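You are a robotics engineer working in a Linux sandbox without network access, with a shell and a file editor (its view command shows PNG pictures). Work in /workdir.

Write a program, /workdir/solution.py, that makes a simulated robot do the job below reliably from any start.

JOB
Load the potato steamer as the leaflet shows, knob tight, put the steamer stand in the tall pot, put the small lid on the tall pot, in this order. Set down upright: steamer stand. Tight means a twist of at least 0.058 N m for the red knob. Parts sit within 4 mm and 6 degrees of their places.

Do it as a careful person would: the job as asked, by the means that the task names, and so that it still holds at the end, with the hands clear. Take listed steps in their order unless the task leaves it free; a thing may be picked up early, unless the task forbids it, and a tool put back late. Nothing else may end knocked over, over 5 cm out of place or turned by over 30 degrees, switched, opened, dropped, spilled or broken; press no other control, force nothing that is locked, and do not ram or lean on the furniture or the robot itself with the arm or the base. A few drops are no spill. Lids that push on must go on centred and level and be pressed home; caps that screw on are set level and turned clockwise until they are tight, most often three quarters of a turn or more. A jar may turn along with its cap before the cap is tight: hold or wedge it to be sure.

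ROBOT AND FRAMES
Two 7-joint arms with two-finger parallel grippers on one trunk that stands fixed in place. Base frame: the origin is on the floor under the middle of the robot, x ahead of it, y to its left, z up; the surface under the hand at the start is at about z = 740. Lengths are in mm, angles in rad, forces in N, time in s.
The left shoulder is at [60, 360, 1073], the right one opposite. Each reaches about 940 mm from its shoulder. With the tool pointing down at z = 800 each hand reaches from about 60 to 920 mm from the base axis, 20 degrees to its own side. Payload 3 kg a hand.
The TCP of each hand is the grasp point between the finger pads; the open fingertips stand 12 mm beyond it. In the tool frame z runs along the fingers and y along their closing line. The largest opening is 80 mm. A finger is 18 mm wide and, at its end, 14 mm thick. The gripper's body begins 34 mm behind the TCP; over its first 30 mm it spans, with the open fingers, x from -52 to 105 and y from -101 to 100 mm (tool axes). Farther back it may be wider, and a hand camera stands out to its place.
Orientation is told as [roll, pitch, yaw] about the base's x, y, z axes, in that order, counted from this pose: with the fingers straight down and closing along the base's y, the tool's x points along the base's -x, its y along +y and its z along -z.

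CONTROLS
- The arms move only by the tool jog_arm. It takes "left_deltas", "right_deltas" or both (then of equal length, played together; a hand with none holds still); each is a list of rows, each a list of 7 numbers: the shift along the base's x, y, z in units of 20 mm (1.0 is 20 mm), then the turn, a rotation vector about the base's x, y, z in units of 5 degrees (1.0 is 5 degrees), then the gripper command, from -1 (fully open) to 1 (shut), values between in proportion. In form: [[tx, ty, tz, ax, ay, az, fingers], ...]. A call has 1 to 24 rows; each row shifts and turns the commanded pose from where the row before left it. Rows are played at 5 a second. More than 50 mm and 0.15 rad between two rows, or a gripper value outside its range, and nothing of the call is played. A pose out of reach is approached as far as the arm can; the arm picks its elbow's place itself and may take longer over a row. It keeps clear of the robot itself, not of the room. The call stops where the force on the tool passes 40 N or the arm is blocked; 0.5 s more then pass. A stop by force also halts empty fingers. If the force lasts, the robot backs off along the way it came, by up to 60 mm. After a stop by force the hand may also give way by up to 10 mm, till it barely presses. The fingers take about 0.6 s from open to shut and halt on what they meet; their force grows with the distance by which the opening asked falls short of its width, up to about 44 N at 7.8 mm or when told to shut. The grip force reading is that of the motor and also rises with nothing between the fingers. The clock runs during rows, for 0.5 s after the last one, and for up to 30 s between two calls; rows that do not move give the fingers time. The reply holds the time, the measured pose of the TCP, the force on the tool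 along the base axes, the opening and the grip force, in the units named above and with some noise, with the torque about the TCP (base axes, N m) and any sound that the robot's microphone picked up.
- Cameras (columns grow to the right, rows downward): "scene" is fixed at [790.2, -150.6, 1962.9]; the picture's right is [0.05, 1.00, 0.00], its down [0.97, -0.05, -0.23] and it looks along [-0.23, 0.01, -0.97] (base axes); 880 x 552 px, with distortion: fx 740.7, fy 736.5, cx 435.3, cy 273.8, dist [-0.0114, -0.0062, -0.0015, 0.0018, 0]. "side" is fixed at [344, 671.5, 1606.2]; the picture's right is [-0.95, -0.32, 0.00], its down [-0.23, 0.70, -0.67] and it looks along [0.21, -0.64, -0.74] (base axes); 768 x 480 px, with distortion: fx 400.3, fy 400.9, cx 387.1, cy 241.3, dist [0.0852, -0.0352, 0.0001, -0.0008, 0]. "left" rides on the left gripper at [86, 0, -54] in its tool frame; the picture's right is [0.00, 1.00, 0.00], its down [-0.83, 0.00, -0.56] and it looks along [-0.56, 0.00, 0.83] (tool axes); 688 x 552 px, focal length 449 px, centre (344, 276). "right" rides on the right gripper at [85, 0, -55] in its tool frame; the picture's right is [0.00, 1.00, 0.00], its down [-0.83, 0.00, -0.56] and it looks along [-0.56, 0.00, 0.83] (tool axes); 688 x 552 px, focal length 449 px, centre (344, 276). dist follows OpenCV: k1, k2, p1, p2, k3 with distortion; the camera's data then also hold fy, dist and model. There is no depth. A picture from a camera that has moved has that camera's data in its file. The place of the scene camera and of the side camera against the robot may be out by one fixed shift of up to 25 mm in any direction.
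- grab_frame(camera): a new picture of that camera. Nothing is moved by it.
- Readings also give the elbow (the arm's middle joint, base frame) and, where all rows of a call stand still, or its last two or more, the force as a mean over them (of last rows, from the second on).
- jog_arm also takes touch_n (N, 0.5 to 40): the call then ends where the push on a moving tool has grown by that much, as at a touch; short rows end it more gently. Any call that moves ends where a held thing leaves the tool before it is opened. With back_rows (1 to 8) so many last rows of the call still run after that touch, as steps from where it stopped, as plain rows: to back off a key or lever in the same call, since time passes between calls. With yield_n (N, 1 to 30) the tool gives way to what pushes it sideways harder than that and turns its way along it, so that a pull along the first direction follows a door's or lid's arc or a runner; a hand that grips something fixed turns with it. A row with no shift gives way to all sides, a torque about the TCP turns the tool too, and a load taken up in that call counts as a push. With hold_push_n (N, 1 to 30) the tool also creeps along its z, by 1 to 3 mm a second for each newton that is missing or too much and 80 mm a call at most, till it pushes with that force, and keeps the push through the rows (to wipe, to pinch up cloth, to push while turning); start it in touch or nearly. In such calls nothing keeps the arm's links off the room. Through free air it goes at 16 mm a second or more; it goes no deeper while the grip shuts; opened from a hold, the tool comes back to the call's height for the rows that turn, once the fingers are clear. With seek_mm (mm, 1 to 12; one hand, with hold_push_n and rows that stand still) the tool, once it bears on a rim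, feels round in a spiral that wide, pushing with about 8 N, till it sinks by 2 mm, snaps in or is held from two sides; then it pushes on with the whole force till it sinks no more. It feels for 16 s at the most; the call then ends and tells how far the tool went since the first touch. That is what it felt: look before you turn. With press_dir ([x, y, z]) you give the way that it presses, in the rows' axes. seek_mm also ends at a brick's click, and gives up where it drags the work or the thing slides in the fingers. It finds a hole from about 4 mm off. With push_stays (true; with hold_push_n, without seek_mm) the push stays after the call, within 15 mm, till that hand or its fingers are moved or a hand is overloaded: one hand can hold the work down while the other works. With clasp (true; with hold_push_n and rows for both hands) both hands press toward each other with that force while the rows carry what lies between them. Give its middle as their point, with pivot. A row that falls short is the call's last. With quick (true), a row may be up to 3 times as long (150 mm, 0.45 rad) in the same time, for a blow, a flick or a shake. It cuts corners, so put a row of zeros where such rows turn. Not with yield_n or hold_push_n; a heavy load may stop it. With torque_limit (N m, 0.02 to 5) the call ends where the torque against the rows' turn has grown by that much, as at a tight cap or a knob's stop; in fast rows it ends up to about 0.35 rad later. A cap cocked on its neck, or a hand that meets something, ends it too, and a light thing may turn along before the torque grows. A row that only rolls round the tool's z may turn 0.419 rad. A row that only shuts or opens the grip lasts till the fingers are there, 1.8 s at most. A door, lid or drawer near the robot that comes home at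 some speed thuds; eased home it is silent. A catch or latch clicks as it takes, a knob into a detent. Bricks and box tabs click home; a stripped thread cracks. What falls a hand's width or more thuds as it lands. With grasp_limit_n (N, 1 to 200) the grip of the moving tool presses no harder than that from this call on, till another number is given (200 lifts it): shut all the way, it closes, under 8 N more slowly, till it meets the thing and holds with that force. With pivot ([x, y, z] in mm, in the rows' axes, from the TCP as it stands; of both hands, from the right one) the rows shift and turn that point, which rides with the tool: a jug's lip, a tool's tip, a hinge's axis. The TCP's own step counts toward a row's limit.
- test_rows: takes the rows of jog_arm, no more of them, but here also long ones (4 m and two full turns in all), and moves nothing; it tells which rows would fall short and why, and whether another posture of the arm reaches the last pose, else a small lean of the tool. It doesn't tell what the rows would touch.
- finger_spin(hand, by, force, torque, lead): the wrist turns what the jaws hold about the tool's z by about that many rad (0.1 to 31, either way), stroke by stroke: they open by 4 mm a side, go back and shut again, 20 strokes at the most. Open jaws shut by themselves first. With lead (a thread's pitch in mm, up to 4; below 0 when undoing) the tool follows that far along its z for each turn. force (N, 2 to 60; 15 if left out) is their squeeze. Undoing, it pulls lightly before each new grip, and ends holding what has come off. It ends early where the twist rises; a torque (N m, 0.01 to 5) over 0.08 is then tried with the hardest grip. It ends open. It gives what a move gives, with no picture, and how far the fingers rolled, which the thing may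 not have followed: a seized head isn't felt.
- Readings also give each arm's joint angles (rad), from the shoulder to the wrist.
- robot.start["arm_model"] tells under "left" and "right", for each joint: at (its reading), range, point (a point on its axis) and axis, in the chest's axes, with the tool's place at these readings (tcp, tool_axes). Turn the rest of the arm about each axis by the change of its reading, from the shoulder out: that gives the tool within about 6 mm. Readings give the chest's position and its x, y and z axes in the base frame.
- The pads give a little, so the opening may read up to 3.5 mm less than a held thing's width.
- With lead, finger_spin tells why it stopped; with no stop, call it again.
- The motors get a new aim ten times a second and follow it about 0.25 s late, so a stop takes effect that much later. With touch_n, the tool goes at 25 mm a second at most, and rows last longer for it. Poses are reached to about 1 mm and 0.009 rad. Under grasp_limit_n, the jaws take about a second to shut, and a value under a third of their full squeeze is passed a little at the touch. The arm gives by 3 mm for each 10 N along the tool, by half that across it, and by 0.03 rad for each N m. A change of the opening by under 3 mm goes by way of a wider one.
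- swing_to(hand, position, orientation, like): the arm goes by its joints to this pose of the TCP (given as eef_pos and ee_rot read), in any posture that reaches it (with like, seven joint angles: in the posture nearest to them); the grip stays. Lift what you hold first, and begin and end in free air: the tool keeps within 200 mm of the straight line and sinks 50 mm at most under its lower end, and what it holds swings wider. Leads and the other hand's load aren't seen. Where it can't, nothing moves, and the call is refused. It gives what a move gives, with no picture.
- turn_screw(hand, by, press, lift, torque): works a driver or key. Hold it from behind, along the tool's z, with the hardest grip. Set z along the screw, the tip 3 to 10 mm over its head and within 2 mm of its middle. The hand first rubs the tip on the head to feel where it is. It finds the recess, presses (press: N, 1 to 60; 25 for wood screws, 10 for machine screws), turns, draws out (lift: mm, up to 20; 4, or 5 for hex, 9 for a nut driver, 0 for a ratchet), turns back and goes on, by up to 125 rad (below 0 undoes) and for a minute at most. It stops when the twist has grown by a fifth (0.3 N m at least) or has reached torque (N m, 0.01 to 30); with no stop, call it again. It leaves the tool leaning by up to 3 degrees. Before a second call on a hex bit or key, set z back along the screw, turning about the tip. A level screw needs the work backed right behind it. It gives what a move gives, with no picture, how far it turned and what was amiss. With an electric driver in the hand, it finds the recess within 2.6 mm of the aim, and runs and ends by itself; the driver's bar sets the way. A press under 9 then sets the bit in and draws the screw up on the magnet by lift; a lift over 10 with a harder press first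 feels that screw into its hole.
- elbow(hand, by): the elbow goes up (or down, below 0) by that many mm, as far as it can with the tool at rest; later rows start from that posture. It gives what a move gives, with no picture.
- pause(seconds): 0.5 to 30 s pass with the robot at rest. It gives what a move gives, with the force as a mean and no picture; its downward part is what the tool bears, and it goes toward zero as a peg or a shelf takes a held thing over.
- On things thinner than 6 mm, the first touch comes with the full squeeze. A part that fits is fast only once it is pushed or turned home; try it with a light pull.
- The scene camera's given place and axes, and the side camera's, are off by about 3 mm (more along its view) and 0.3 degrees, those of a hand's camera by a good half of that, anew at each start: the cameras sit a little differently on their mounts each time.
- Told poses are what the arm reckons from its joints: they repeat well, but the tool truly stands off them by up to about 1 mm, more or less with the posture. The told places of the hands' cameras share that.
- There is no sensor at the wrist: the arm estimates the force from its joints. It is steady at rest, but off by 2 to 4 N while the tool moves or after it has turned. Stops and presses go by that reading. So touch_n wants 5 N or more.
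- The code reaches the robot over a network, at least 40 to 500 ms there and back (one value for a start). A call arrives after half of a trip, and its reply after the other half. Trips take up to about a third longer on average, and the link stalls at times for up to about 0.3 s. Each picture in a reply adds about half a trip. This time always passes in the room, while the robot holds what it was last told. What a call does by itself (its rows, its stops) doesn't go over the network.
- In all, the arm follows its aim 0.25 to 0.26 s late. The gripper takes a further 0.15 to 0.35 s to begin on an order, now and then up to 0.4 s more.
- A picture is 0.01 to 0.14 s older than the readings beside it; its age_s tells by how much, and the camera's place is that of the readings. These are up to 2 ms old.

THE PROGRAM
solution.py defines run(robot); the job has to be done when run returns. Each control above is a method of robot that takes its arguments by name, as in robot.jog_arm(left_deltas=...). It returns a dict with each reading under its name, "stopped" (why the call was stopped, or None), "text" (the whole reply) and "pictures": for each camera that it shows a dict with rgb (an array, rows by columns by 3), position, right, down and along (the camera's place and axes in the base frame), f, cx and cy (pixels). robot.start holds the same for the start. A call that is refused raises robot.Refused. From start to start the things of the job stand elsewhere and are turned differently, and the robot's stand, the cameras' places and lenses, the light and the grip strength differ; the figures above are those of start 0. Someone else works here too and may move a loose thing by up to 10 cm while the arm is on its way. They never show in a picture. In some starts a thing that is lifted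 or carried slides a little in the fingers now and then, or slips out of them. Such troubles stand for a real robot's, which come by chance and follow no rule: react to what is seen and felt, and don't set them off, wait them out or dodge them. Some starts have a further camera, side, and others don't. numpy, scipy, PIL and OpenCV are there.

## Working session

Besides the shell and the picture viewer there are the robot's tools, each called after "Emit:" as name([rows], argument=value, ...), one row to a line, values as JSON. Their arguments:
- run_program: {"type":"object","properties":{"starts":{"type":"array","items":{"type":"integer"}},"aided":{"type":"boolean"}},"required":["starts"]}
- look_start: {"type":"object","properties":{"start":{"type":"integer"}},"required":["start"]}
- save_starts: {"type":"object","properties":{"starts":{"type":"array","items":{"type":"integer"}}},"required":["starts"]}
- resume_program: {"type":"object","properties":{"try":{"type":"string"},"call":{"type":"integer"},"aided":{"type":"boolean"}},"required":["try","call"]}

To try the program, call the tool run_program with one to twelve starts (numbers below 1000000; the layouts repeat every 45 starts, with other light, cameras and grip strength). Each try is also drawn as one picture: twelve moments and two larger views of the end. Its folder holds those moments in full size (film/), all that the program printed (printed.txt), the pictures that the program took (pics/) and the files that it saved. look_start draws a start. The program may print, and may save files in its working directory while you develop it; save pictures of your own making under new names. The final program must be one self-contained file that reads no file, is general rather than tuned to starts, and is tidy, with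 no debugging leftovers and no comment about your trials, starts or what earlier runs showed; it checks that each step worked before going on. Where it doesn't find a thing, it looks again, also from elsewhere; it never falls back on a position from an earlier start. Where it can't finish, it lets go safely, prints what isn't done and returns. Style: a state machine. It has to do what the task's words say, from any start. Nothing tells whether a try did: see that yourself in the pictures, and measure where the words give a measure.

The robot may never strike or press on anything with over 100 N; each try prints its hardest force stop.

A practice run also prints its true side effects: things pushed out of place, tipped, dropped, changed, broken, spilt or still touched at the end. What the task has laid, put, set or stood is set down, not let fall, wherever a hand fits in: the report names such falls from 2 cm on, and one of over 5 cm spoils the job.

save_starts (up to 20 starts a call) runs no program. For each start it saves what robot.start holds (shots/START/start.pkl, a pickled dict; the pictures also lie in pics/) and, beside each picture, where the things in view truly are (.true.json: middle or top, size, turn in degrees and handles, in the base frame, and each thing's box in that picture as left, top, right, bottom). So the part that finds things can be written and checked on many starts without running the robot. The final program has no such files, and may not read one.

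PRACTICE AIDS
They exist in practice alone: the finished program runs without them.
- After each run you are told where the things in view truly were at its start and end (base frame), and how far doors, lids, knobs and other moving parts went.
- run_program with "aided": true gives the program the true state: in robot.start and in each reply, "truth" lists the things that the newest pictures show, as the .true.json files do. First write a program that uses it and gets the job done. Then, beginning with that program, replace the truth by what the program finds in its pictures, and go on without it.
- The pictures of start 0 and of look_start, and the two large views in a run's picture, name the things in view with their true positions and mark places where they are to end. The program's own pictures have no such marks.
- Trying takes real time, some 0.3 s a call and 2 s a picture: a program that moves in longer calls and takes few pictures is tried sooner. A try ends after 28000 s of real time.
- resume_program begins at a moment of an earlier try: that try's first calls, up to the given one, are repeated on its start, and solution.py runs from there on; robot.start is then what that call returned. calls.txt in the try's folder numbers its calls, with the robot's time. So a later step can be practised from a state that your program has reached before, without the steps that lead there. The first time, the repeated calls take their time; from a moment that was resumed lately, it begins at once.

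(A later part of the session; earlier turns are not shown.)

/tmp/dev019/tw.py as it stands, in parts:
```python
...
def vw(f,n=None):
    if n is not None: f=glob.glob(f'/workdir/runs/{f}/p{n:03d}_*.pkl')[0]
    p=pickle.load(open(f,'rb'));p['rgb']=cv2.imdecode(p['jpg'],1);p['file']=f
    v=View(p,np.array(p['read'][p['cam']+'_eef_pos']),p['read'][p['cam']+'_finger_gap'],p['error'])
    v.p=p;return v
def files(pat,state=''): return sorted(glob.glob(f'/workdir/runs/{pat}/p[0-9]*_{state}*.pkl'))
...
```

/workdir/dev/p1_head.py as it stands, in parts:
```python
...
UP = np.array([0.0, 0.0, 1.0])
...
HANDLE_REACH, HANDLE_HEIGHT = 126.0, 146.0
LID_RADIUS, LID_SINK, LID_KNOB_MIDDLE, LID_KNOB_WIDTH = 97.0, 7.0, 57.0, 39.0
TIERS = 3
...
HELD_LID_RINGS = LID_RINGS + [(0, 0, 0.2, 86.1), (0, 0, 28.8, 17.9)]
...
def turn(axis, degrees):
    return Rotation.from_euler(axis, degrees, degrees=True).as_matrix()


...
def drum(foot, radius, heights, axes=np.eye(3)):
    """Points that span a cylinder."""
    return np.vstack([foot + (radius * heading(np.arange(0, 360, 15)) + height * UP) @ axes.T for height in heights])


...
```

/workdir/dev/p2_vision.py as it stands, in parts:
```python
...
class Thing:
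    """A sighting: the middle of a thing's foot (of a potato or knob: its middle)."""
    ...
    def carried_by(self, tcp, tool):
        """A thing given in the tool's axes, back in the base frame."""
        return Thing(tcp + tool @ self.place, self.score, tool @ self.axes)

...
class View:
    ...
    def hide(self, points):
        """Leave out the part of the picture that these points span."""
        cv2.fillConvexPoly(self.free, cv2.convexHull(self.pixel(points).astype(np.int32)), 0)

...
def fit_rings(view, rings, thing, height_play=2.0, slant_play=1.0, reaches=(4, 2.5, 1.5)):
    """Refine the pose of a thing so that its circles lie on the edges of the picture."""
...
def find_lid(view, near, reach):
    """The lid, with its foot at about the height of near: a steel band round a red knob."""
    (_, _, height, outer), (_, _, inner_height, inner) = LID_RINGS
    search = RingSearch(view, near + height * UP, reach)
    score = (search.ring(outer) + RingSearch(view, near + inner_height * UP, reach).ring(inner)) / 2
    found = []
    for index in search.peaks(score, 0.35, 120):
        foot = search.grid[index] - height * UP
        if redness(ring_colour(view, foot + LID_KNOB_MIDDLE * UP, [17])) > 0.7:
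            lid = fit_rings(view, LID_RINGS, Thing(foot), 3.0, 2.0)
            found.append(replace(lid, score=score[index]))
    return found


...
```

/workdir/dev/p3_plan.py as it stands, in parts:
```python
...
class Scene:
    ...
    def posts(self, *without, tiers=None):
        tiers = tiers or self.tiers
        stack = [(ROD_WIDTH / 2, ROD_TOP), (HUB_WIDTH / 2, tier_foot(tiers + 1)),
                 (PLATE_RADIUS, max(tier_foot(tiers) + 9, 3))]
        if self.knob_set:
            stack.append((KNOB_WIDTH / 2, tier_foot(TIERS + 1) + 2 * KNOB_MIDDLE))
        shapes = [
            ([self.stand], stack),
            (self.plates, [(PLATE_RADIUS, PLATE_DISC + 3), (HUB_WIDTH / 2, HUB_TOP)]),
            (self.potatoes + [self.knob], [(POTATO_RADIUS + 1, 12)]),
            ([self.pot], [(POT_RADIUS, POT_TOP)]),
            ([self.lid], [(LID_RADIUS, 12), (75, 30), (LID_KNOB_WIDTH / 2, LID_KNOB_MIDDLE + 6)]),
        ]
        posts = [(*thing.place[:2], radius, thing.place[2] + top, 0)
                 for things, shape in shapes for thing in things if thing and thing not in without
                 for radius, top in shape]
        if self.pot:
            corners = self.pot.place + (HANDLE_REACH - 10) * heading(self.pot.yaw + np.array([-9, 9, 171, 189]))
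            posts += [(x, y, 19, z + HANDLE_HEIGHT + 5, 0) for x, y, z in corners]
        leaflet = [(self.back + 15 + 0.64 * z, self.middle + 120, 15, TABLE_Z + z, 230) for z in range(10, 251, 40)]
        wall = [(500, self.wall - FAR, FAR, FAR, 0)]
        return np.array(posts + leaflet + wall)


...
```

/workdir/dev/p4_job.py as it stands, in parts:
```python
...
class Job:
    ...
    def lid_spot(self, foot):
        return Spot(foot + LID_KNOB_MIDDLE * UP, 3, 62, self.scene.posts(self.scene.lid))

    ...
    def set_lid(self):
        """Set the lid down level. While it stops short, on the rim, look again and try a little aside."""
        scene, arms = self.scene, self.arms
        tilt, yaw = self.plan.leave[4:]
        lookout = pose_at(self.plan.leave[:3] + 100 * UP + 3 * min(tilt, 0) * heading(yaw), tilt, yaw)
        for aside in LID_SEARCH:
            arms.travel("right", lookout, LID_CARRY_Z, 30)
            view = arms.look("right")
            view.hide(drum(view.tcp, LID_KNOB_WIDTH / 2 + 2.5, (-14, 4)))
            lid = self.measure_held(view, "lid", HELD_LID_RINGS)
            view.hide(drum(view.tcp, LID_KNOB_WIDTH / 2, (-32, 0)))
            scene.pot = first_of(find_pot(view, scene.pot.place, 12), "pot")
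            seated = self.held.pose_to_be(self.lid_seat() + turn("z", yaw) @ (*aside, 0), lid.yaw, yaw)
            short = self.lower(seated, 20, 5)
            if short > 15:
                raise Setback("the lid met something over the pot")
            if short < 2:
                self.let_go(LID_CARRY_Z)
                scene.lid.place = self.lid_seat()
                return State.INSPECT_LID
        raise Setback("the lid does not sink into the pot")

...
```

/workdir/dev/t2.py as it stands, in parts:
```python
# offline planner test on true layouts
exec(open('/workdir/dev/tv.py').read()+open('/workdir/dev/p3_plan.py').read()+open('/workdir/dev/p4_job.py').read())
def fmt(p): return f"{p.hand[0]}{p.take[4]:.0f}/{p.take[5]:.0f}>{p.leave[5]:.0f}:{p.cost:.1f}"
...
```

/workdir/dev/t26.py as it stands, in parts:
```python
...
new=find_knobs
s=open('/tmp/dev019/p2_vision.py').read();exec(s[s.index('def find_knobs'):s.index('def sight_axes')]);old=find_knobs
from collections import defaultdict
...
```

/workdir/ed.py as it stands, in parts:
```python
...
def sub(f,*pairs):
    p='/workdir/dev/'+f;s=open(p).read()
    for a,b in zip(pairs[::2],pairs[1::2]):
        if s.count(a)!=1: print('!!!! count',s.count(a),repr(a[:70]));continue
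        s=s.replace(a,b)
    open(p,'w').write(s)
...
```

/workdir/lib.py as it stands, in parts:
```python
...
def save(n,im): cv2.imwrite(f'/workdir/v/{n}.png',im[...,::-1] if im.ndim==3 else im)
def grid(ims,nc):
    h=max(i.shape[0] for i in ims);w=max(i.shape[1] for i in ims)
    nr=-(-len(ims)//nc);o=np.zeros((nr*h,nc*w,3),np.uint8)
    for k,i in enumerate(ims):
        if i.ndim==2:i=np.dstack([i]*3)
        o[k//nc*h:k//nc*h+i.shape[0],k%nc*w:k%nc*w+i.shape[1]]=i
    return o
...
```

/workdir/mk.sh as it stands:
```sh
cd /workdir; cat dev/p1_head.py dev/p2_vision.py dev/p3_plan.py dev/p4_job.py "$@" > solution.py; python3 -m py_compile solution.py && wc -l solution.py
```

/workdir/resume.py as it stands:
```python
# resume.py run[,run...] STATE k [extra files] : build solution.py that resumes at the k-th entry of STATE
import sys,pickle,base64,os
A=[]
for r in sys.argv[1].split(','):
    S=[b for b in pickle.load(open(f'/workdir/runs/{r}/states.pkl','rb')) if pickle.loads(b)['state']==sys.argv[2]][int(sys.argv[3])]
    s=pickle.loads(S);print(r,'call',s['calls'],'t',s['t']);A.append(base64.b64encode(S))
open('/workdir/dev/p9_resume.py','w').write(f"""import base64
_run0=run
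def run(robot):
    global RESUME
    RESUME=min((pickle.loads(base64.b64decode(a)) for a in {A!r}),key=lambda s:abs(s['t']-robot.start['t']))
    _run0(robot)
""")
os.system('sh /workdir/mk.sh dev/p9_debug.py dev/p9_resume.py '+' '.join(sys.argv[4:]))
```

View /workdir/v/a.png

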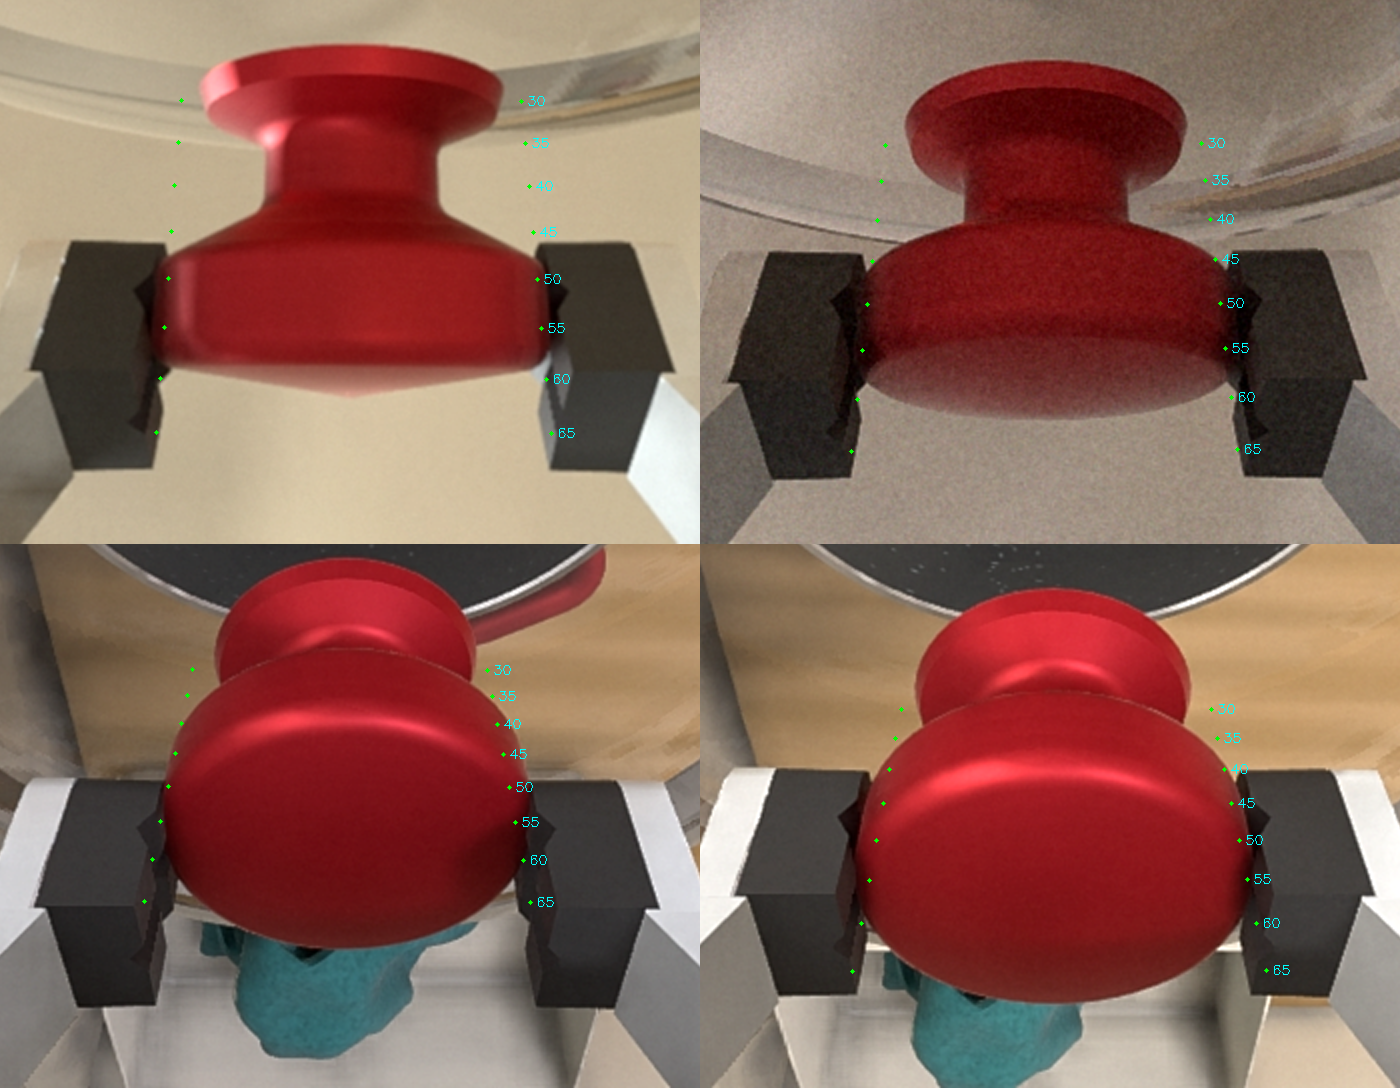

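```bash
cd /workdir && cp -r dev bak052 && python - <<'E'
from ed import *
sub('p1_head.py','LID_RADIUS, LID_SINK, LID_KNOB_MIDDLE, LID_KNOB_WIDTH = 97.0, 7.0, 57.0, 39.0','LID_RADIUS, LID_SINK, LID_KNOB_MIDDLE, LID_KNOB_WIDTH = 97.0, 7.0, 53.0, 40.0')
sub('p2_vision.py','foot + LID_KNOB_MIDDLE * UP, [17]','foot + (LID_KNOB_MIDDLE + 4) * UP, [17]')
sub('p3_plan.py','LID_KNOB_MIDDLE + 6','LID_KNOB_MIDDLE + 10')
sub('p4_job.py','LID_KNOB_MIDDLE * UP, 3, 62','LID_KNOB_MIDDLE * UP, 1, 62',
 'LID_KNOB_WIDTH / 2 + 2.5, (-14, 4)','LID_KNOB_WIDTH / 2 + 2, (-8, 10)',
 'LID_KNOB_WIDTH / 2, (-32, 0)','LID_KNOB_WIDTH / 2, (-26, 0)')
E
python resume.py 034_start2002,044_start131 TAKE_LID 0; ls runs | tail -40; cat dev/t60.py | head -20; cat dev/tw.py
```

```text
1962 solution.py
034_start2002 call 494 t 951.9
044_start131 call 547 t 1056.7
043_start41
043_start86
044_start131
044_start176
044_start85
045_start4527
045_start4536
045_start4537
045_start4538
045_start4539
045_start4540
045_start4541
045_start4542
045_start4543
045_start4544
046_start4590
046_start4591
046_start4592
046_start4593
046_start4594
046_start4595
046_start4596
046_start4597
046_start4598
047_start4595
048_start176
049_start131
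050_start131
051_start2002
052_start4599
052_start4600
052_start4601
052_start4602
052_start4603
052_start4604
052_start4605
052_start4606
052_start4607
052_start4640
053_start4601
exec(open('/workdir/dev/tw.py').read())
def pv(f,gap=29):
    j=json.load(open(f[:-3]+'json')); j['rgb']=cv2.imread(f)[...,::-1].copy()
    ax=np.array([j[k] for k in('right','down','along')]); tool=ax.T@CAMERA_AXES
    return View(j,np.array(j['position'])-tool@CAMERA_PLACE,gap,np.zeros(6))
d='/workdir/runs/046_start4595/pics/'
ims=[pv(d+n+'_right.png').rgb for n in('502','506','514','520')]
save('a',grid(ims,2))
import sys,time;sys.path.insert(0,'/workdir')
from lib import *
exec(''.join(open(f'/workdir/dev/{f}.py').read() for f in('p1_head','p2_vision','p3_plan','p4_job')))
np.set_printoptions(precision=2,suppress=True,linewidth=170)
def vw(f,n=None):
    if n is not None: f=glob.glob(f'/workdir/runs/{f}/p{n:03d}_*.pkl')[0]
    p=pickle.load(open(f,'rb'));p['rgb']=cv2.imdecode(p['jpg'],1);p['file']=f
    v=View(p,np.array(p['read'][p['cam']+'_eef_pos']),p['read'][p['cam']+'_finger_gap'],p['error'])
    v.p=p;return v
def files(pat,state=''): return sorted(glob.glob(f'/workdir/runs/{pat}/p[0-9]*_{state}*.pkl'))
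def show(L,nc=3,sc=.75,name='a'):
    ims=[]
    for r,n in L:
        v=vw(r,n);im=v.p['rgb'].copy();cv2.putText(im,v.p['file'].split('runs/')[1][:-4],(5,22),0,.7,(255,0,255),2);ims.append(im)
    save(name,cv2.resize(grid(ims,nc),None,fx=sc,fy=sc,interpolation=cv2.INTER_AREA))
```

Emit:
resume_program(try="044_start131", call=547, aided=true)

```text
start 131: the program ran to its end; ended at 1094 s after 19 calls; force stops 0; side effects: none; picture: runs/054_start131/film.png
truly, at the start (base frame, mm): steamer stand middle [805.0, 71.0, 819.0], turned -112.0 degrees; steaming plate middle [671.0, 425.0, 765.0], turned -88.0 degrees; scrubbed potato middle [650.0, 114.0, 754.0], turned -139.0 degrees; scrubbed potato middle [584.0, 67.0, 754.0], turned 167.0 degrees; scrubbed potato middle [642.0, 9.0, 754.0], turned 52.0 degrees; steaming plate middle [677.0, 256.0, 765.0], turned -88.0 degrees; scrubbed potato middle [572.0, -257.0, 754.0], turned 21.0 degrees; scrubbed potato middle [646.0, -95.0, 758.0], turned 84.0 degrees; scrubbed potato middle [604.0, -168.0, 758.0], turned 73.0 degrees; steaming plate middle [831.0, 431.0, 765.0], turned -88.0 degrees; scrubbed potato middle [698.0, -163.0, 758.0], turned -113.0 degrees; scrubbed potato middle [656.0, -238.0, 754.0], turned 40.0 degrees; scrubbed potato middle [576.0, 0.0, 754.0], turned 58.0 degrees; red knob middle [881.0, 253.0, 757.0], turned 124.0 degrees; tall pot middle [768.0, -410.0, 824.0], turned 70.0 degrees; small lid middle [870.0, -140.0, 771.0], turned -90.0 degrees
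truly, at the end (base frame, mm): scrubbed potato middle [807.0, -394.0, 864.0], turned -1.0 degrees; scrubbed potato middle [760.0, -451.0, 864.0], turned -3.0 degrees; steaming plate middle [768.0, -410.0, 869.0], turned 171.0 degrees; red knob middle [768.0, -409.0, 903.0], turned 13.0 degrees; tall pot middle [768.0, -410.0, 824.0], turned 70.0 degrees; small lid middle [769.0, -408.0, 932.0], turned -160.0 degrees
The steamer is loaded and in the pot, and the lid is on.
```

Emit:
resume_program(try="034_start2002", call=494, aided=true)

```text
start 2002: the program ran to its end; ended at 987 s after 18 calls; force stops 0; side effects: none; picture: runs/055_start2002/film.png
truly, at the start (base frame, mm): steamer stand middle [658.0, 24.0, 819.0], turned -84.0 degrees; steaming plate middle [539.0, 398.0, 765.0], turned 35.0 degrees; scrubbed potato middle [785.0, 44.0, 754.0], turned 9.0 degrees; scrubbed potato middle [477.0, -19.0, 754.0], turned -178.0 degrees; scrubbed potato middle [471.0, -363.0, 754.0], turned -135.0 degrees; steaming plate middle [567.0, 203.0, 765.0], turned -92.0 degrees; scrubbed potato middle [557.0, -165.0, 758.0], turned 80.0 degrees; scrubbed potato middle [518.0, 66.0, 754.0], turned -77.0 degrees; scrubbed potato middle [492.0, -214.0, 758.0], turned -61.0 degrees; steaming plate middle [733.0, 366.0, 765.0], turned -92.0 degrees; scrubbed potato middle [556.0, -32.0, 754.0], turned -9.0 degrees; scrubbed potato middle [763.0, -15.0, 754.0], turned -85.0 degrees; scrubbed potato middle [617.0, -199.0, 758.0], turned -20.0 degrees; red knob middle [714.0, 151.0, 757.0], turned 7.0 degrees; tall pot middle [698.0, -458.0, 824.0], turned 42.0 degrees; small lid middle [770.0, -190.0, 771.0], turned -90.0 degrees
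truly, at the end (base frame, mm): steaming plate middle [697.0, -458.0, 869.0], turned 43.0 degrees; scrubbed potato middle [740.0, -448.0, 864.0], turned 173.0 degrees; scrubbed potato middle [685.0, -498.0, 864.0], turned -173.0 degrees; red knob middle [696.0, -458.0, 903.0], turned 53.0 degrees; tall pot middle [698.0, -458.0, 824.0], turned 42.0 degrees; small lid middle [698.0, -458.0, 932.0], turned -90.0 degrees
The steamer is loaded and in the pot, and the lid is on.
```

```bash
cd /workdir && for r in 054_start131 055_start2002; do cat runs/$r/log.txt | cut -c1-220; done; cat > dev/t80.py <<'E'
exec(open('/workdir/dev/tw.py').read())
ims=[]
for f in files('05[45]*','SET_LID'):
    view=v=vw(f); T={t['name']:t for t in v.p['truth']}
    held=Thing(*v.p['held'][:1],axes=v.p['held'][1]); foot=np.array(T['small lid']['centre'])-31*UP
    v.hide(drum(v.tcp,22,(-8,10)))
    fits=[]
    for swing, slide in product((0, -5, 5), (0, -4, -8)):
        slid = replace(held, place=held.place + slide * held.axes[:, 2])
        guess = slid.carried_by(view.tcp, view.tool @ turn("y", swing))
        fits.append(fit_rings(view, HELD_LID_RINGS, guess, 10, 10, (14, 7, 4, 2)))
    p=max(fits,key=lambda f:f.score)
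    v.hide(drum(v.tcp,20,(-26,0)))
    e=p.place+31*(p.axes[:,2]-UP)-foot
    print(f,e,p.slant,T['small lid']['tilt'],p.score,'tcp over foot',v.tcp[2]-foot[2],v.p['read']['right_finger_gap'])
    im=v.p['rgb'].copy(); im[v.free<.5]=im[v.free<.5]//2+np.uint8([0,100,0]); ims.append(im)
save('a',grid(ims,2))
E
python dev/t80.py
```

```text
1056.7 == TAKE_LID (3, 0, True, True)
1059.3    move r 9 [ 870.7 -137.9  955.6    0.2  -20.2    9.9] F [1.6, -0.3, -0.1] 0.11 gap 61.9 0.1 [19 53 -6 61  4 46  4]  
1060.2    move r 1 [ 871.2 -138.9  921.8    0.2  -19.8    9.9] F [-0.2, -0.4, 1.8] -0.04 gap 61.9 0.0 [19 56 -6 61  4 44  4]  
1061.2 look 91 right
1061.2    find_lid [ 871.5 -138.6  739.5] [(array([ 870.3, -140.5,  740.6]), 0.74, np.float64(-0.0), np.float64(0.2), 'err', array([ 0.3, -0.5]))]
1066.3    feel r 18 [ 869.  -141.3  816.6   -0.3  -20.1   10. ] F [0.8, -1.0, 0.1] 0.28 gap 61.9 0.0 [19 65 -6 59  4 36  4]  
1067.9    feel r 5 [ 869.4 -140.8  794.3   -0.3  -20.    10. ] F [0.4, 0.6, -1.1] -0.05 gap 61.9 0.1 [19 69 -6 57  4 35  5]  
1069.8    grip r 2 [ 869.9 -140.6  794.8   -0.3  -20.1   10. ] F [2.8, 1.8, -3.0] 0.1 gap 40.7 41.0 [19 69 -6 57  4 35  5]  
1069.8    plan Plan(cost=np.float64(1.2952733051643548), hand='right', take=array([ 869.9, -140.8,  794.5,    0. ,  -20. ,   10. ]), leave=array([ 766.1, -409.7,  954.9,    0. ,  -20. ,  -60. ]), opening=62)
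1069.8 == SET_LID (3, 0, True, True)
1076.5    move r 28 [ 736.  -358.8 1053.5    0.1  -20.1  -59.7] F [-0.9, 0.3, -2.1] 0.03 gap 40.7 40.7 [ 33  21 -33 100  -8  52  67]  
1079.0 look 92 right
1079.0    held [18.3  0.3 51. ] -> [18.6  0.4 51.4] [ 0.2  0.9 -0.1] 0.45
1079.0    find_pot [ 766.2 -410.   739.9] [(array([ 768.7, -410.4,  740. ]), 0.8, np.float64(175.0), np.float64(0.0), 'err', array([ 0.7, -0.4]))]
1081.3    move r 3 [ 767.2 -410.1  976.    -0.2  -21.1  -59.6] F [-1.2, 1.9, -3.6] 0.06 gap 40.7 41.5 [  9  29 -12  97 -17  45  70]  
1083.2    feel r 7 [ 768.8 -408.8  955.2   -0.2  -21.   -59.6] F [-0.4, -1.5, 3.2] -0.01 gap 40.7 41.0 [  9  31 -12  97 -17  43  71]  
1083.2    short -0.5 [ 768.  -409.5  955.7   -0.2  -21.   -59.5]
1086.8    let_go r 11 [ 768.7 -408.  1015.    -0.2  -21.   -59.5] F [0.7, -2.2, -4.0] -0.07 gap 61.7 0.2 [ 10  26 -12  94 -17  50  69]  
1086.8 == INSPECT_LID (3, 0, True, True)
1089.5    move r 10 [ 748.9 -410.8 1093.1   -0.1    9.8    0.2] F [1.7, -1.2, -1.9] -0.32 gap 61.7 0.0 [-6 35  3 64 -2 91 -3]  
1090.6 look 93 right
1090.6    find_lid [ 768.7 -410.4  901. ] [(array([ 768.4, -408.5,  901.1]), 0.87, np.float64(0.0), np.float64(0.7), 'err', array([-0.6, -0.5]))]
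1090.6 == FINISH (3, 0, True, True)
1093.5    move r 11 [ 390.4 -344.6 1299.8   -0.1   -0.1    0.1] F [1.9, -1.6, -1.4] -0.2 gap 61.7 0.1 [ -4 -38   4 120   2  98   0]  
 952.1 == TAKE_LID (3, 0, True, True)
 955.4    move r 8 [ 767.3 -192.4  955.    -0.1    0.1    0.1] F [-1.0, -0.2, -0.4] -0.04 gap 62.2 0.0 [17 39 -5 79  4 62 11]  
 957.0    move r 1 [ 767.8 -190.8  923.    -0.1    0.2    0.1] F [-1.5, -0.4, -0.8] -0.13 gap 62.2 0.0 [17 41 -5 80  4 59 11]  
 958.1 look 94 right
 958.1    find_lid [ 767.9 -191.9  739.3] [(array([ 770.1, -190.8,  741.3]), 0.83, np.float64(0.0), np.float64(0.6), 'err', array([ 0.1, -0.8]))]
 959.4    move r 1 [ 770.1 -191.2  925.4    0.    -0.3   -0.4] F [-1.6, -1.4, -1.0] -0.08 gap 62.2 0.1 [17 41 -5 80  4 59 12]  
 964.4    feel r 19 [ 770.5 -190.7  817.2    0.3   -0.1   -0. ] F [0.0, 0.9, 0.3] 0.11 gap 62.2 0.1 [17 50 -4 80  5 49 11]  
 966.0    feel r 5 [ 770.7 -191.7  795.2   -0.3    0.2    0. ] F [0.2, 0.3, 0.3] 0.03 gap 62.2 0.0 [17 53 -4 79  4 48 11]  
 968.0    grip r 2 [ 770.5 -191.4  795.3   -0.2    0.1    0. ] F [0.7, -0.8, 0.4] 0.05 gap 41.1 25.0 [17 53 -4 79  4 48 11]  
 968.0    plan Plan(cost=np.float64(-0.3599595665012633), hand='right', take=array([ 770.6, -191. ,  795.3,    0. ,    0. ,    0. ]), leave=array([ 696.6, -458.8,  955. ,    0. ,    0. ,    0. ]), opening=62)
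 968.0 == SET_LID (3, 0, True, True)
 973.0    move r 22 [ 696.4 -459.2 1054.4   -0.1    0.1    0. ] F [0.7, 0.5, -3.1] 0.04 gap 41.1 25.2 [  3  18 -14  98   5  65 -12]  
 974.2 look 95 right
 974.2    held [ 0.3  0.8 54. ] -> [-0.1 -0.1 54. ] [ 0.1 -0.3  0. ] 0.62
 974.2    find_pot [ 696.6 -458.8  739.9] [(array([ 698. , -459.2,  740. ]), 0.91, np.float64(0.0), np.float64(0.0), 'err', array([ 0. , -1.2]))]
 976.5    move r 3 [ 697.7 -458.9  976.1    0.1   -0.2    0.1] F [1.0, -0.2, -1.1] -0.04 gap 41.1 25.1 [  3  23 -13 103   6  55 -13]  
 978.8    feel r 7 [ 698.7 -459.2  955.9   -0.3   -0.3    0.1] F [-1.3, -0.2, -3.9] 0.02 gap 41.1 24.5 [  3  24 -12 104   6  52 -13] stopped in row 7 (right hand): the force on the tool changed by as much as was asked; t
 978.8    short 0.9 [ 697.8 -458.8  955.    -0.3   -0.1    0.1]
 982.1    let_go r 11 [ 697.3 -458.3 1019.6   -0.3   -0.3    0.1] F [-1.7, 1.0, -3.5] -0.12 gap 62.1 0.0 [  3  19 -13 101   5  60 -12]  
 982.1 == INSPECT_LID (3, 0, True, True)
 983.2    move r 2 [ 679.2 -459.8 1093.1   -0.3   10.1    0.3] F [-0.6, 0.8, -1.6] -0.15 gap 62.1 0.0 [  2  20 -13  87   2  83 -11]  
 984.3 look 96 right
 984.3    find_lid [ 698.  -459.2  901. ] [(array([ 696.8, -459.2,  902.2]), 0.87, np.float64(-0.0), np.float64(0.8), 'err', array([-1.2, -1.2]))]
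 984.3 == FINISH (3, 0, True, True)
 987.3    move r 10 [ 390.9 -345.1 1299.6   -0.1   -0.2   -0.2] F [-0.6, 0.7, -1.9] -0.08 gap 62.1 0.0 [  8 -38  -3 120  -2  98   5]  
/workdir/runs/054_start131/p092_SET_LID.pkl [ 0.16 -1.26 -0.47] 1.219687019170543 1 0.4468146 tcp over foot 54.200000000000045 40.7
/workdir/runs/055_start2002/p095_SET_LID.pkl [-0.37 -1.14  0.29] 0.5788977642773693 0 0.62067795 tcp over foot 54.299999999999955 41.1
```

View /workdir/v/a.png

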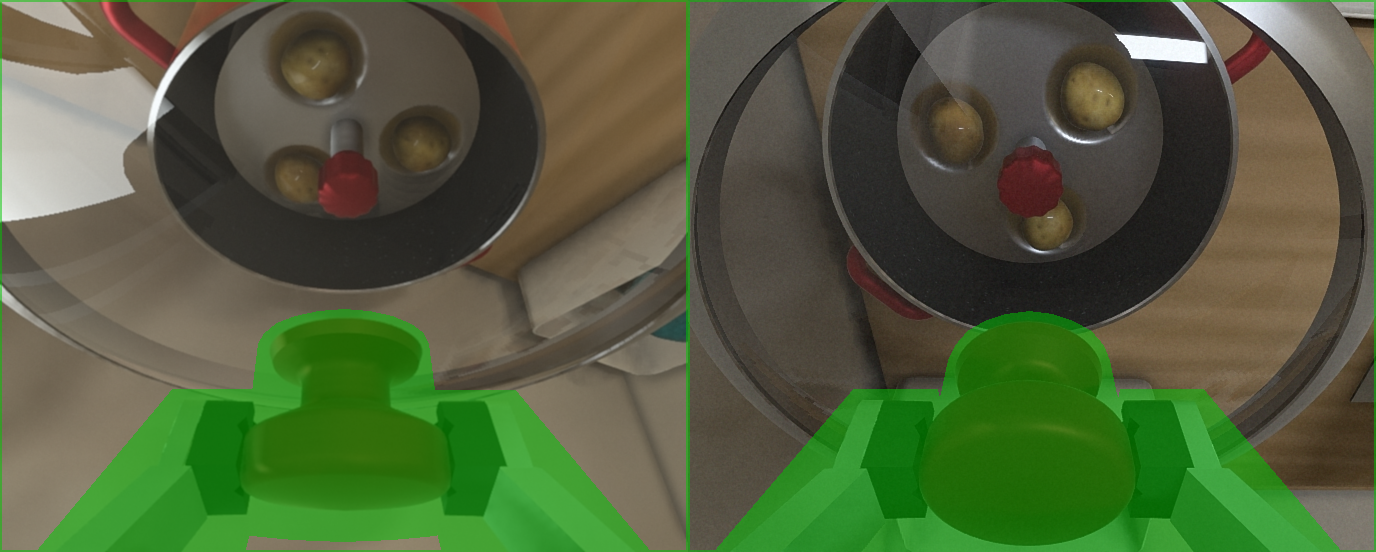

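```bash
cd /workdir && sed -n 420,770p dev/p4_job.py
```

```text
        def plan_for(stand):
            return self.plan_transfer(self.handle_spot(stand.place), self.handle_spot(goal), ROD_TILTS, period=1000)

        scene, place = self.scene, self.scene.stand.place
        self.use("left" if place[1] > 0 else "right")
        view = self.look_at(place - (90, 0, 0), 380, 0)
        view.hide(drum(place, PLATE_RADIUS, (0, tier_foot(scene.tiers + 1) - BOSS_TOP)))
        covered = covered_ground(view, place, 200, self.wood[self.hand])
        goal = plan_nearer_place(place, scene.posts(scene.stand), covered)
        if overreach(goal) > (0 if self.potatoes_left() else overreach(place)) - 5:
            return self.next_step()
        width = KNOB_WIDTH if self.knob_tight else ROD_WIDTH
        self.take(scene.stand, "stand", plan_for, partial(find_stand, tiers=scene.tiers), 80, width, SOFT_FORCE)
        self.arms.let_go(self.hand, width + 5)
        self.arms.grip(self.hand, width)
        self.arms.move({self.hand: [raised(self.plan.take, 8), raised(self.plan.leave, 8)]}, 2)
        self.arms.feel(self.hand, raised(self.plan.leave, -2), 10, 2)
        self.let_go()
        if self.lowest_plate:
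            self.lowest_plate.place = self.lowest_plate.place + goal - scene.stand.place
        scene.stand.place = goal
        return State.INSPECT_STAND

    # ------------------------------------------------------------------ plates

    def hub_spot(self, tier):
        stand = self.scene.stand
        return Spot(stand.place + (tier_foot(tier) + HUB_GRIP) * UP, 0, PLATE_OPENING, self.scene.posts(stand))

    def plate_twist(self):
        """How far the top plate has to turn to stand like the lowest one."""
        stand, lowest = self.scene.stand, self.lowest_plate
        return wrap(lowest.yaw - stand.yaw, 120) if lowest and apart(lowest.place, stand.place) < 8 else 0.0

    def plan_plate(self, plate):
        """The hand leans far over, so that the rod can pass it; the cups end over those below."""
        scene = self.scene
        source = Spot(plate.place + HUB_GRIP * plate.axes[:, 2], 0, PLATE_OPENING, scene.posts(plate))
        twist = wrap((scene.stand.yaw if scene.tiers else FIRST_CUP_YAW) - plate.yaw, 120)
        return self.plan_transfer(source, self.hub_spot(scene.tiers + 1), PLATE_TILTS, twist=twist, period=120)

    def take_plate(self):
        scene = self.scene
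        scene.plates.sort(key=lambda plate: self.plan_plate(plate).cost + apart(plate.place, scene.stand.place) / 100)
        plate = first_of(scene.plates, "plate")
        self.take(plate, "plate", self.plan_plate, partial(find_plates, least=0.4), 140, HUB_WIDTH)
        self.held.place[1] -= (self.held.place + HUB_GRIP * self.held.axes[:, 2])[1]
        scene.plates = [other for other in scene.plates if other is not plate]
        if plate.slant < 2:
            self.free_places += map(Thing, plate.place + KNOB_MIDDLE * UP + 18 * heading(plate.yaw + CUP_ANGLES))
        return State.THREAD_PLATE

    def thread_plate(self):
        scene, arms, hand = self.scene, self.arms, self.hand
        for _ in range(3):
            lookout = pose_at(at_height(scene.stand.place, 1130), 12, self.plan.leave[5], CAMERA_PLACE)
            arms.travel(hand, within_reach(hand, lookout), PLATE_CARRY_Z)
            view = arms.look(hand)
            plate = self.measure_held(view, "plate", PLATE_RINGS + HUB_RINGS)
            view.hide(drum(plate.place, PLATE_RADIUS + 1, [PLATE_DISC], plate.axes))
            self.confirm_stand(view)
            yaw = self.held.carried_by(UP, tool_axes(self.plan.leave)).yaw
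            if scene.tiers:
                yaw += wrap(scene.stand.yaw + self.plate_twist() - yaw, 120)
            foot = tier_foot(scene.tiers + 1)
            seated = self.held.pose_to_be(scene.stand.place + foot * UP, yaw, self.plan.leave[5])
            short = max(scene.stand.place[2] + ROD_TOP - ROD_ROOM - seated[2], -2)
            arms.move({hand: [raised(seated, ROD_TOP - foot + 50), raised(seated, ROD_TOP - foot + 12)]})
            arms.move({hand: [raised(seated, ROD_TOP - foot + 5)]})
            arms.feel(hand, raised(seated, short), stride=5)
            if arms.pose(hand)[2] < seated[2] + max(short, 0) + 3:
                self.let_go()
                if scene.tiers == 1:
                    self.lowest_plate = replace(scene.stand)
                scene.tiers += 1
                scene.empty_cups = list(CUP_ANGLES)
                return State.INSPECT_STAND
            arms.move({hand: [at_z(arms.pose(hand), TRAVEL_Z)]}, 10)
        raise Setback("the plate does not go down the rod")

    def align_plate(self):
        seats = [self.cup_spot(angle).point for angle in CUP_ANGLES]
        potatoes = [(x, y, 13, z + 12, 0) for x, y, z in seats]
        hub = replace(self.hub_spot(self.scene.tiers), opening=HUB_WIDTH + 8, rims=potatoes)
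        return self.nudge(self.plan_transfer(hub, hub, PLATE_TILTS, twist=self.plate_twist(), period=1000), HUB_WIDTH)

    # ---------------------------------------------------------------- potatoes

    def cup_spot(self, angle):
        """The potato is let go a little over its seat, so that the fingertips stay off the plate."""
        scene = self.scene
        foot = scene.stand.place + tier_foot(scene.tiers) * UP
        seat = foot + (CUP_SEAT + 0.5) * UP + CUP_CIRCLE * heading(scene.stand.yaw + angle)
        return Spot(seat, POTATO_DEPTH, POTATO_OPENING, scene.posts(), floor=foot[2] + PLATE_DISC + 1)

    def potato_spot(self, potato, tiers=None):
        return Spot(potato.place, POTATO_DEPTH, POTATO_OPENING, self.scene.posts(potato, tiers=tiers), potato.rims)

    def plan_potato(self, potato, planner):
        return cheapest(planner(self.potato_spot(potato), self.cup_spot(angle), POTATO_TILTS)
                        for angle in self.scene.empty_cups)

    def take_potato(self):
        """Those that a tall stack would make hard to reach go first."""
        def ease_later(potato):
            spot = self.potato_spot(potato, TIERS)
            return -min(spot.costs(hand, tilt, YAWS).min() for hand, tilt in product(HANDS, POTATO_TILTS))

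        scene = self.scene
        potatoes = sorted(scene.potatoes[:self.potatoes_left()], key=ease_later)
        easiest = first_of(potatoes[::-1], "potato")
        potato = next((one for one in potatoes if self.plan_potato(one, self.plan_transfer).cost < AWKWARD), easiest)
        plan_for = partial(self.plan_potato, planner=self.plan_tight_grip)
        find = self.on_ground(partial(find_potatoes, least=0.45), POTATO_MIDDLE)
        self.take(potato, "potato", plan_for, find, 70, 2 * POTATO_RADIUS, POTATO_FORCE)
        scene.potatoes = [other for other in scene.potatoes if other is not potato]
        return State.SEAT_POTATO

    def seat_potato(self):
        scene, leave = self.scene, self.plan.leave
        angle = min(scene.empty_cups, key=lambda angle: apart(self.cup_spot(angle).point, leave))
        lookout = pose_at(at_height(leave, max(TRAVEL_Z, leave[2] + 120)), max(leave[4], 0), leave[5])
        self.arms.travel(self.hand, within_reach(self.hand, lookout))
        view = self.arms.look(self.hand)
        view.hide(drum(view.tcp, 19, (-10, 20), view.tool))
        self.confirm_stand(view)
        pose = self.cup_spot(angle).pose(*leave[4:])
        self.arms.move({self.hand: [at_z(pose, TRAVEL_Z - 10), raised(pose, 30)]})
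        if self.lower(pose, 12, 0) > 5:
            raise Setback("the potato met something over its cup")
        self.let_go()
        scene.empty_cups.remove(angle)
        return State.INSPECT_STAND

    def centre_potato(self):
        angle, potato = self.stray
        cup = self.cup_spot(angle)
        source = replace(cup, point=at_height(potato.place, max(potato.place[2], cup.point[2])))
        return self.nudge(self.plan_transfer(source, cup, POTATO_TILTS, period=1000), 2 * POTATO_RADIUS)

    # -------------------------------------------------------------------- knob

    def knob_spot(self, knob, tiers=None):
        return Spot(knob.place, KNOB_DEPTH, KNOB_OPENING, self.scene.posts(knob, tiers=tiers), knob.rims)

    def rod_spot(self, stand_place, height):
        """The knob's place on the rod, that high over where it is tight."""
        middle = stand_place + (tier_foot(TIERS + 1) + height + KNOB_MIDDLE) * UP
        return Spot(middle, KNOB_DEPTH, KNOB_OPENING, self.scene.posts(self.scene.stand, self.scene.pot))

    def plan_knob(self, knob):
        return self.plan_transfer(self.knob_spot(knob, TIERS), self.rod_spot(self.scene.stand.place, KNOB_TRAVEL), (0,))

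    def better_knob_place(self):
        """Where a plate has made room for a knob that is hard to grip from above, if anywhere."""
        cost = self.plan_knob(self.scene.knob).cost if self.scene.knob and self.free_places else 0
        if cost < 4:
            return None
        aside = min(self.free_places, key=lambda knob: self.plan_knob(knob).cost)
        return aside if self.plan_knob(aside).cost < cost - 2 else None

    def pick_up_knob(self, plan_for):
        self.knob_moved = True
        self.take(self.scene.knob, "knob", plan_for, self.on_ground(find_knobs, KNOB_MIDDLE), 70, KNOB_WIDTH)
        self.scene.knob = None

    def move_knob(self, plan_for):
        self.pick_up_knob(plan_for)
        leave = self.plan.leave
        self.arms.travel(self.hand, raised(leave, 60))
        self.lower(leave, 15, 3)
        self.let_go()
        self.scene.knob = Thing(leave[:3] + KNOB_DEPTH * tool_axes(leave)[:, 2])

    def free_knob(self):
        aside = self.knob_spot(self.better_knob_place())
        self.move_knob(lambda knob: self.plan_tight_grip(self.knob_spot(knob), aside, KNOB_TILTS))
        return State.INSPECT_STAND

    def inspect_knob(self):
        """A knob that has been put down or has fallen may not be upright."""
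        place = self.scene.knob.place
        self.use("left" if place[1] > 0 else "right")
        view = self.look_at(place, 280, 0)
        self.scene.knob = first_of(find_knobs(view, place, 40), "knob")
        self.knob_top = knob_top(view, self.scene.knob.place)
        if self.knob_top[2] < 0.5 and self.may_touch_up("knob", 8):
            return State.RIGHT_KNOB
        self.knob_moved = False
        return self.next_step()

    def plan_tipping(self, knob, top=UP):
        spot = self.knob_spot(knob)
        return cheapest(self.plan_transfer(spot, spot, [tilt], lean=lean, top=top) for tilt, lean in KNOB_TIPPINGS)

    def right_knob(self):
        """Tip the knob by most of a right angle; if the hand has no room for that, first lay it elsewhere."""
        def plan_for(knob):
            tipping = self.plan_tipping(knob, self.knob_top)
            carrying = self.plan_transfer(self.knob_spot(knob), self.knob_spot(aside), KNOB_TILTS, twist=60, period=180)
            return tipping if tipping.cost < carrying.cost + 6 else carrying

        aside = min(self.free_places + [self.scene.knob],
                    key=lambda knob: self.plan_tipping(knob).cost + self.plan_knob(knob).cost)
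        self.move_knob(plan_for)
        return State.INSPECT_KNOB

    def take_knob(self):
        self.pick_up_knob(self.plan_knob)
        return State.SET_KNOB

    def stroke_yaw(self):
        """The yaw from which the wrist has a whole clockwise stroke before it."""
        return bearing(self.hand, self.scene.stand.place) + SIDE[self.hand] * SPIN_MIDDLE + STROKE / 2

    def knob_height(self, view):
        """Height of the middle of the knob that is between the upright fingers."""
        sightings = [knob for share, depth in product((0.25, 0.5), (6, 12, 0))
                     for knob in find_knobs(view, view.tcp - depth * UP, 25, share * KNOB_WIDTH)]
        sight = first_of(sightings, "knob").place - view.eye
        outline = view.eye[2] + sight[2] * apart(view.tcp, view.eye) / np.linalg.norm(sight[:2])
        return outline + KNOB_MIDDLE - KNOB_OUTLINE_MIDDLE

    def set_knob(self):
        """Set the knob down, and hop round a little while it lands on the rod's top."""
        scene, arms, hand = self.scene, self.arms, self.hand
        yaw = self.stroke_yaw()
        arms.travel(hand, raised(self.rod_spot(scene.stand.place, KNOB_TRAVEL).pose(0, yaw), 70))
        view = arms.look(hand)
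        in_hand = np.array([self.held.place[0], 0, view.tcp[2] - self.knob_height(view)])
        view.hide(drum(view.tcp, 17, (-8, in_hand[2] + KNOB_MIDDLE), view.tool))
        self.confirm_stand(view)
        for aside in KNOB_SEARCH:
            pose = pose_at(self.rod_spot(scene.stand.place, KNOB_TRAVEL).point, 0, yaw, in_hand + (*aside, 0))
            arms.move({hand: [raised(pose, 18)]})
            arms.move({hand: [raised(pose, 12)]})
            if not arms.feel(hand, raised(pose, -7), 6, 2):
                break
            if abs(arms.pose(hand)[2] - pose[2]) < 3.5:
                self.press(FIRM_PRESS)
                scene.knob_set, self.knob_turned = True, 0.0
                return State.TIGHTEN_KNOB
            arms.move({hand: [raised(arms.pose(hand), 6)]}, 2)
        raise Setback("the knob does not go onto the rod")

    def press(self, depth):
        """Grip hard and hold the stand down on the table, so that it neither rocks nor rises."""
        self.arms.play({self.hand: [self.arms.row(self.hand, -depth / 3 * UP)] * 3}, grasp_limit_n=FULL_FORCE)

    def turn_knob(self, angle, rows):
        """Turn clockwise, and follow the thread down."""
        self.knob_turned += angle
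        step = angle / rows
        self.arms.play({self.hand: [self.arms.row(self.hand, -THREAD_PITCH * step / 360 * UP, -step * UP)] * rows})

    def turning_spot(self, stand_place):
        return self.rod_spot(stand_place, max(KNOB_TRAVEL - THREAD_PITCH * self.knob_turned / 360, 0) - 2)

    def plan_turning(self, stand):
        return self.plan_transfer(self.turning_spot(stand.place), self.turning_spot(stand.place), (0,))

    def grip_knob_anew(self, press):
        """Open, wind the wrist back, and grip the knob softly about the rod's axis."""
        scene, arms, hand = self.scene, self.arms, self.hand
        arms.let_go(hand, KNOB_OPENING)
        self.confirm_stand(arms.look(hand))
        here = arms.pose(hand)
        axis = scene.stand.place if apart(here, scene.stand.place) > 1.2 else at_height(here, TABLE_Z)
        change = self.turning_spot(axis).pose(0, self.stroke_yaw()) - here
        arms.play({hand: [arms.row(hand, change[:3] / 13, change[5] / 13 * UP)] * 13})
        arms.grip(hand, KNOB_WIDTH, SOFT_FORCE)
        self.press(press)

    def snug_knob(self):
        """Turn slowly until the stand has to follow the knob, and let go. Gives the twist that this took."""
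        scene, arms, hand = self.scene, self.arms, self.hand
        self.confirm_stand(arms.look(hand))
        yaw, twists = scene.stand.yaw, []
        for _ in range(int(STROKE / SNUG_STEP)):
            self.turn_knob(SNUG_STEP, 12)
            twist = arms.twist(hand)
            view = arms.look(hand)
            self.confirm_stand(view)
            if yaw - scene.stand.yaw > SNUG_STEP / 5:
                twists.append(twist)
            yaw = scene.stand.yaw
            if len(twists) == 2:
                if self.knob_height(view) > self.rod_spot(scene.stand.place, 3).point[2]:
                    raise Setback("the knob jams before it is down")
                self.press(LIGHT_PRESS)
                arms.let_go(hand, KNOB_OPENING)
                return np.mean(twists) - arms.twist(hand)
        return 0.0

    def tighten_knob(self):
        """Run the knob down in whole strokes, and turn the rest of the way too slowly to shake the potatoes."""
        if not self.arms.held_width[self.hand]:
            self.take(self.scene.stand, "stand", self.plan_turning, find_full_stand, 80, KNOB_WIDTH, SOFT_FORCE)
        while self.knob_turned + STROKE < 360 * KNOB_TRAVEL / THREAD_PITCH:
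            self.grip_knob_anew(FIRM_PRESS)
            self.turn_knob(STROKE, 24)
        for press in np.linspace(LIGHT_PRESS, FIRM_PRESS, 5):
            self.grip_knob_anew(press)
            twist = self.snug_knob()
            if twist > 1.5 * TIGHT_TORQUE:
                print(f"The knob is tight, with a twist of about {twist:.2f} N m.")
                self.knob_tight = True
                self.let_go()
                return State.INSPECT_STAND
        raise Setback("the knob does not get tight")

    # ----------------------------------------------------------- stand and lid

    def pot_floor(self):
        return at_height(self.scene.pot.place, TABLE_Z + POT_FLOOR)

    def lift_stand(self, goal_for):
        """Grip the knob softly, so that the stand can come to the fingers, then hard, and lift it just clear."""
        def plan_for(stand):
            source, target = self.rod_spot(stand.place, -3), self.rod_spot(goal_for(stand), -3)
            return self.plan_transfer(source, target, STAND_TILTS, ["right"])

        self.take(self.scene.stand, "stand", plan_for, find_full_stand, 80, KNOB_WIDTH, SOFT_FORCE)
        self.arms.grip("right", KNOB_WIDTH)
        self.arms.move({"right": [raised(self.plan.take, 8)]}, 2)

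    def set_stand_down(self):
        self.arms.feel("right", raised(self.plan.leave, -3), 10, 5)
        if self.arms.pose("right")[2] > self.plan.leave[2] + 15:
            raise Setback("the stand met something on its way into the pot")
        self.let_go()
        self.scene.stand.place = self.pot_floor()
        return State.INSPECT_POT

    def look_at_pot(self):
        self.use("right")
        return self.look_at(self.scene.pot.place + POT_TOP * UP, 270, 0)

    def take_stand(self):
        self.scene.pot = first_of(find_pot(self.look_at_pot(), self.scene.pot.place, 20), "pot")
        self.lift_stand(lambda stand: self.pot_floor())
        return State.LOWER_STAND

    def lower_stand(self):
        self.arms.travel("right", at_z(self.plan.leave, STAND_CARRY_Z), STAND_CARRY_Z, STAND_STRIDE)
        self.watch_pot()
        self.arms.move({"right": [at_z(self.plan.leave, STAND_CARRY_Z - 10)]})
        return self.set_stand_down()

    def watch_pot(self):
        """The load hides the pot from the hand that bears it, so the other hand looks."""
```

```bash
cd /workdir && for f in runs/0[2-4]*/log.txt; do awk '/== TAKE_LID/{s=1} s&&/ grip r/{match($0,/gap [0-9.]+ [0-9.]+/); print substr($0,RSTART,RLENGTH); exit}' $f; done | sort -k3 -n | awk '{printf "%s/%s  ",$2,$3}'; echo; sh mk.sh; diff solution.py final_v3.py; python -m pyflakes solution.py 2>&1 | head; awk 'length>120' solution.py | wc -l; tail -5 solution.py
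```

```text
41.0/20.9  41.0/21.7  41.2/22.6  41.1/24.1  41.2/24.2  41.2/24.9  41.3/24.9  41.0/26.4  40.9/26.6  40.9/26.7  41.0/26.8  41.2/26.9  41.2/28.3  40.8/29.3  40.9/29.9  41.0/30.2  40.9/31.2  41.0/31.2  41.0/31.8  40.9/32.7  40.9/33.3  40.9/33.9  41.0/34.2  0.0/35.0  40.9/36.0  40.9/40.5  40.7/40.8  40.9/42.7  40.7/44.6  40.7/44.9  
1847 solution.py
35c35
< LID_RADIUS, LID_SINK, LID_KNOB_MIDDLE, LID_KNOB_WIDTH = 97.0, 7.0, 53.0, 40.0
---
> LID_RADIUS, LID_SINK, LID_KNOB_MIDDLE, LID_KNOB_WIDTH = 97.0, 7.0, 57.0, 39.0
427c427
<         if redness(ring_colour(view, foot + (LID_KNOB_MIDDLE + 4) * UP, [17])) > 0.7:
---
>         if redness(ring_colour(view, foot + LID_KNOB_MIDDLE * UP, [17])) > 0.7:
837c837
<             ([self.lid], [(LID_RADIUS, 12), (75, 30), (LID_KNOB_WIDTH / 2, LID_KNOB_MIDDLE + 10)]),
---
>             ([self.lid], [(LID_RADIUS, 12), (75, 30), (LID_KNOB_WIDTH / 2, LID_KNOB_MIDDLE + 6)]),
1775c1775
<         return Spot(foot + LID_KNOB_MIDDLE * UP, 1, 62, self.scene.posts(self.scene.lid))
---
>         return Spot(foot + LID_KNOB_MIDDLE * UP, 3, 62, self.scene.posts(self.scene.lid))
1796c1796
<             view.hide(drum(view.tcp, LID_KNOB_WIDTH / 2 + 2, (-8, 10)))
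---
>             view.hide(drum(view.tcp, LID_KNOB_WIDTH / 2 + 2.5, (-14, 4)))
1798c1798
<             view.hide(drum(view.tcp, LID_KNOB_WIDTH / 2, (-26, 0)))
---
>             view.hide(drum(view.tcp, LID_KNOB_WIDTH / 2, (-32, 0)))
python3.13: No module named pyflakes
0
            self.park(hand)


def run(robot):
    Job(robot).run()
```

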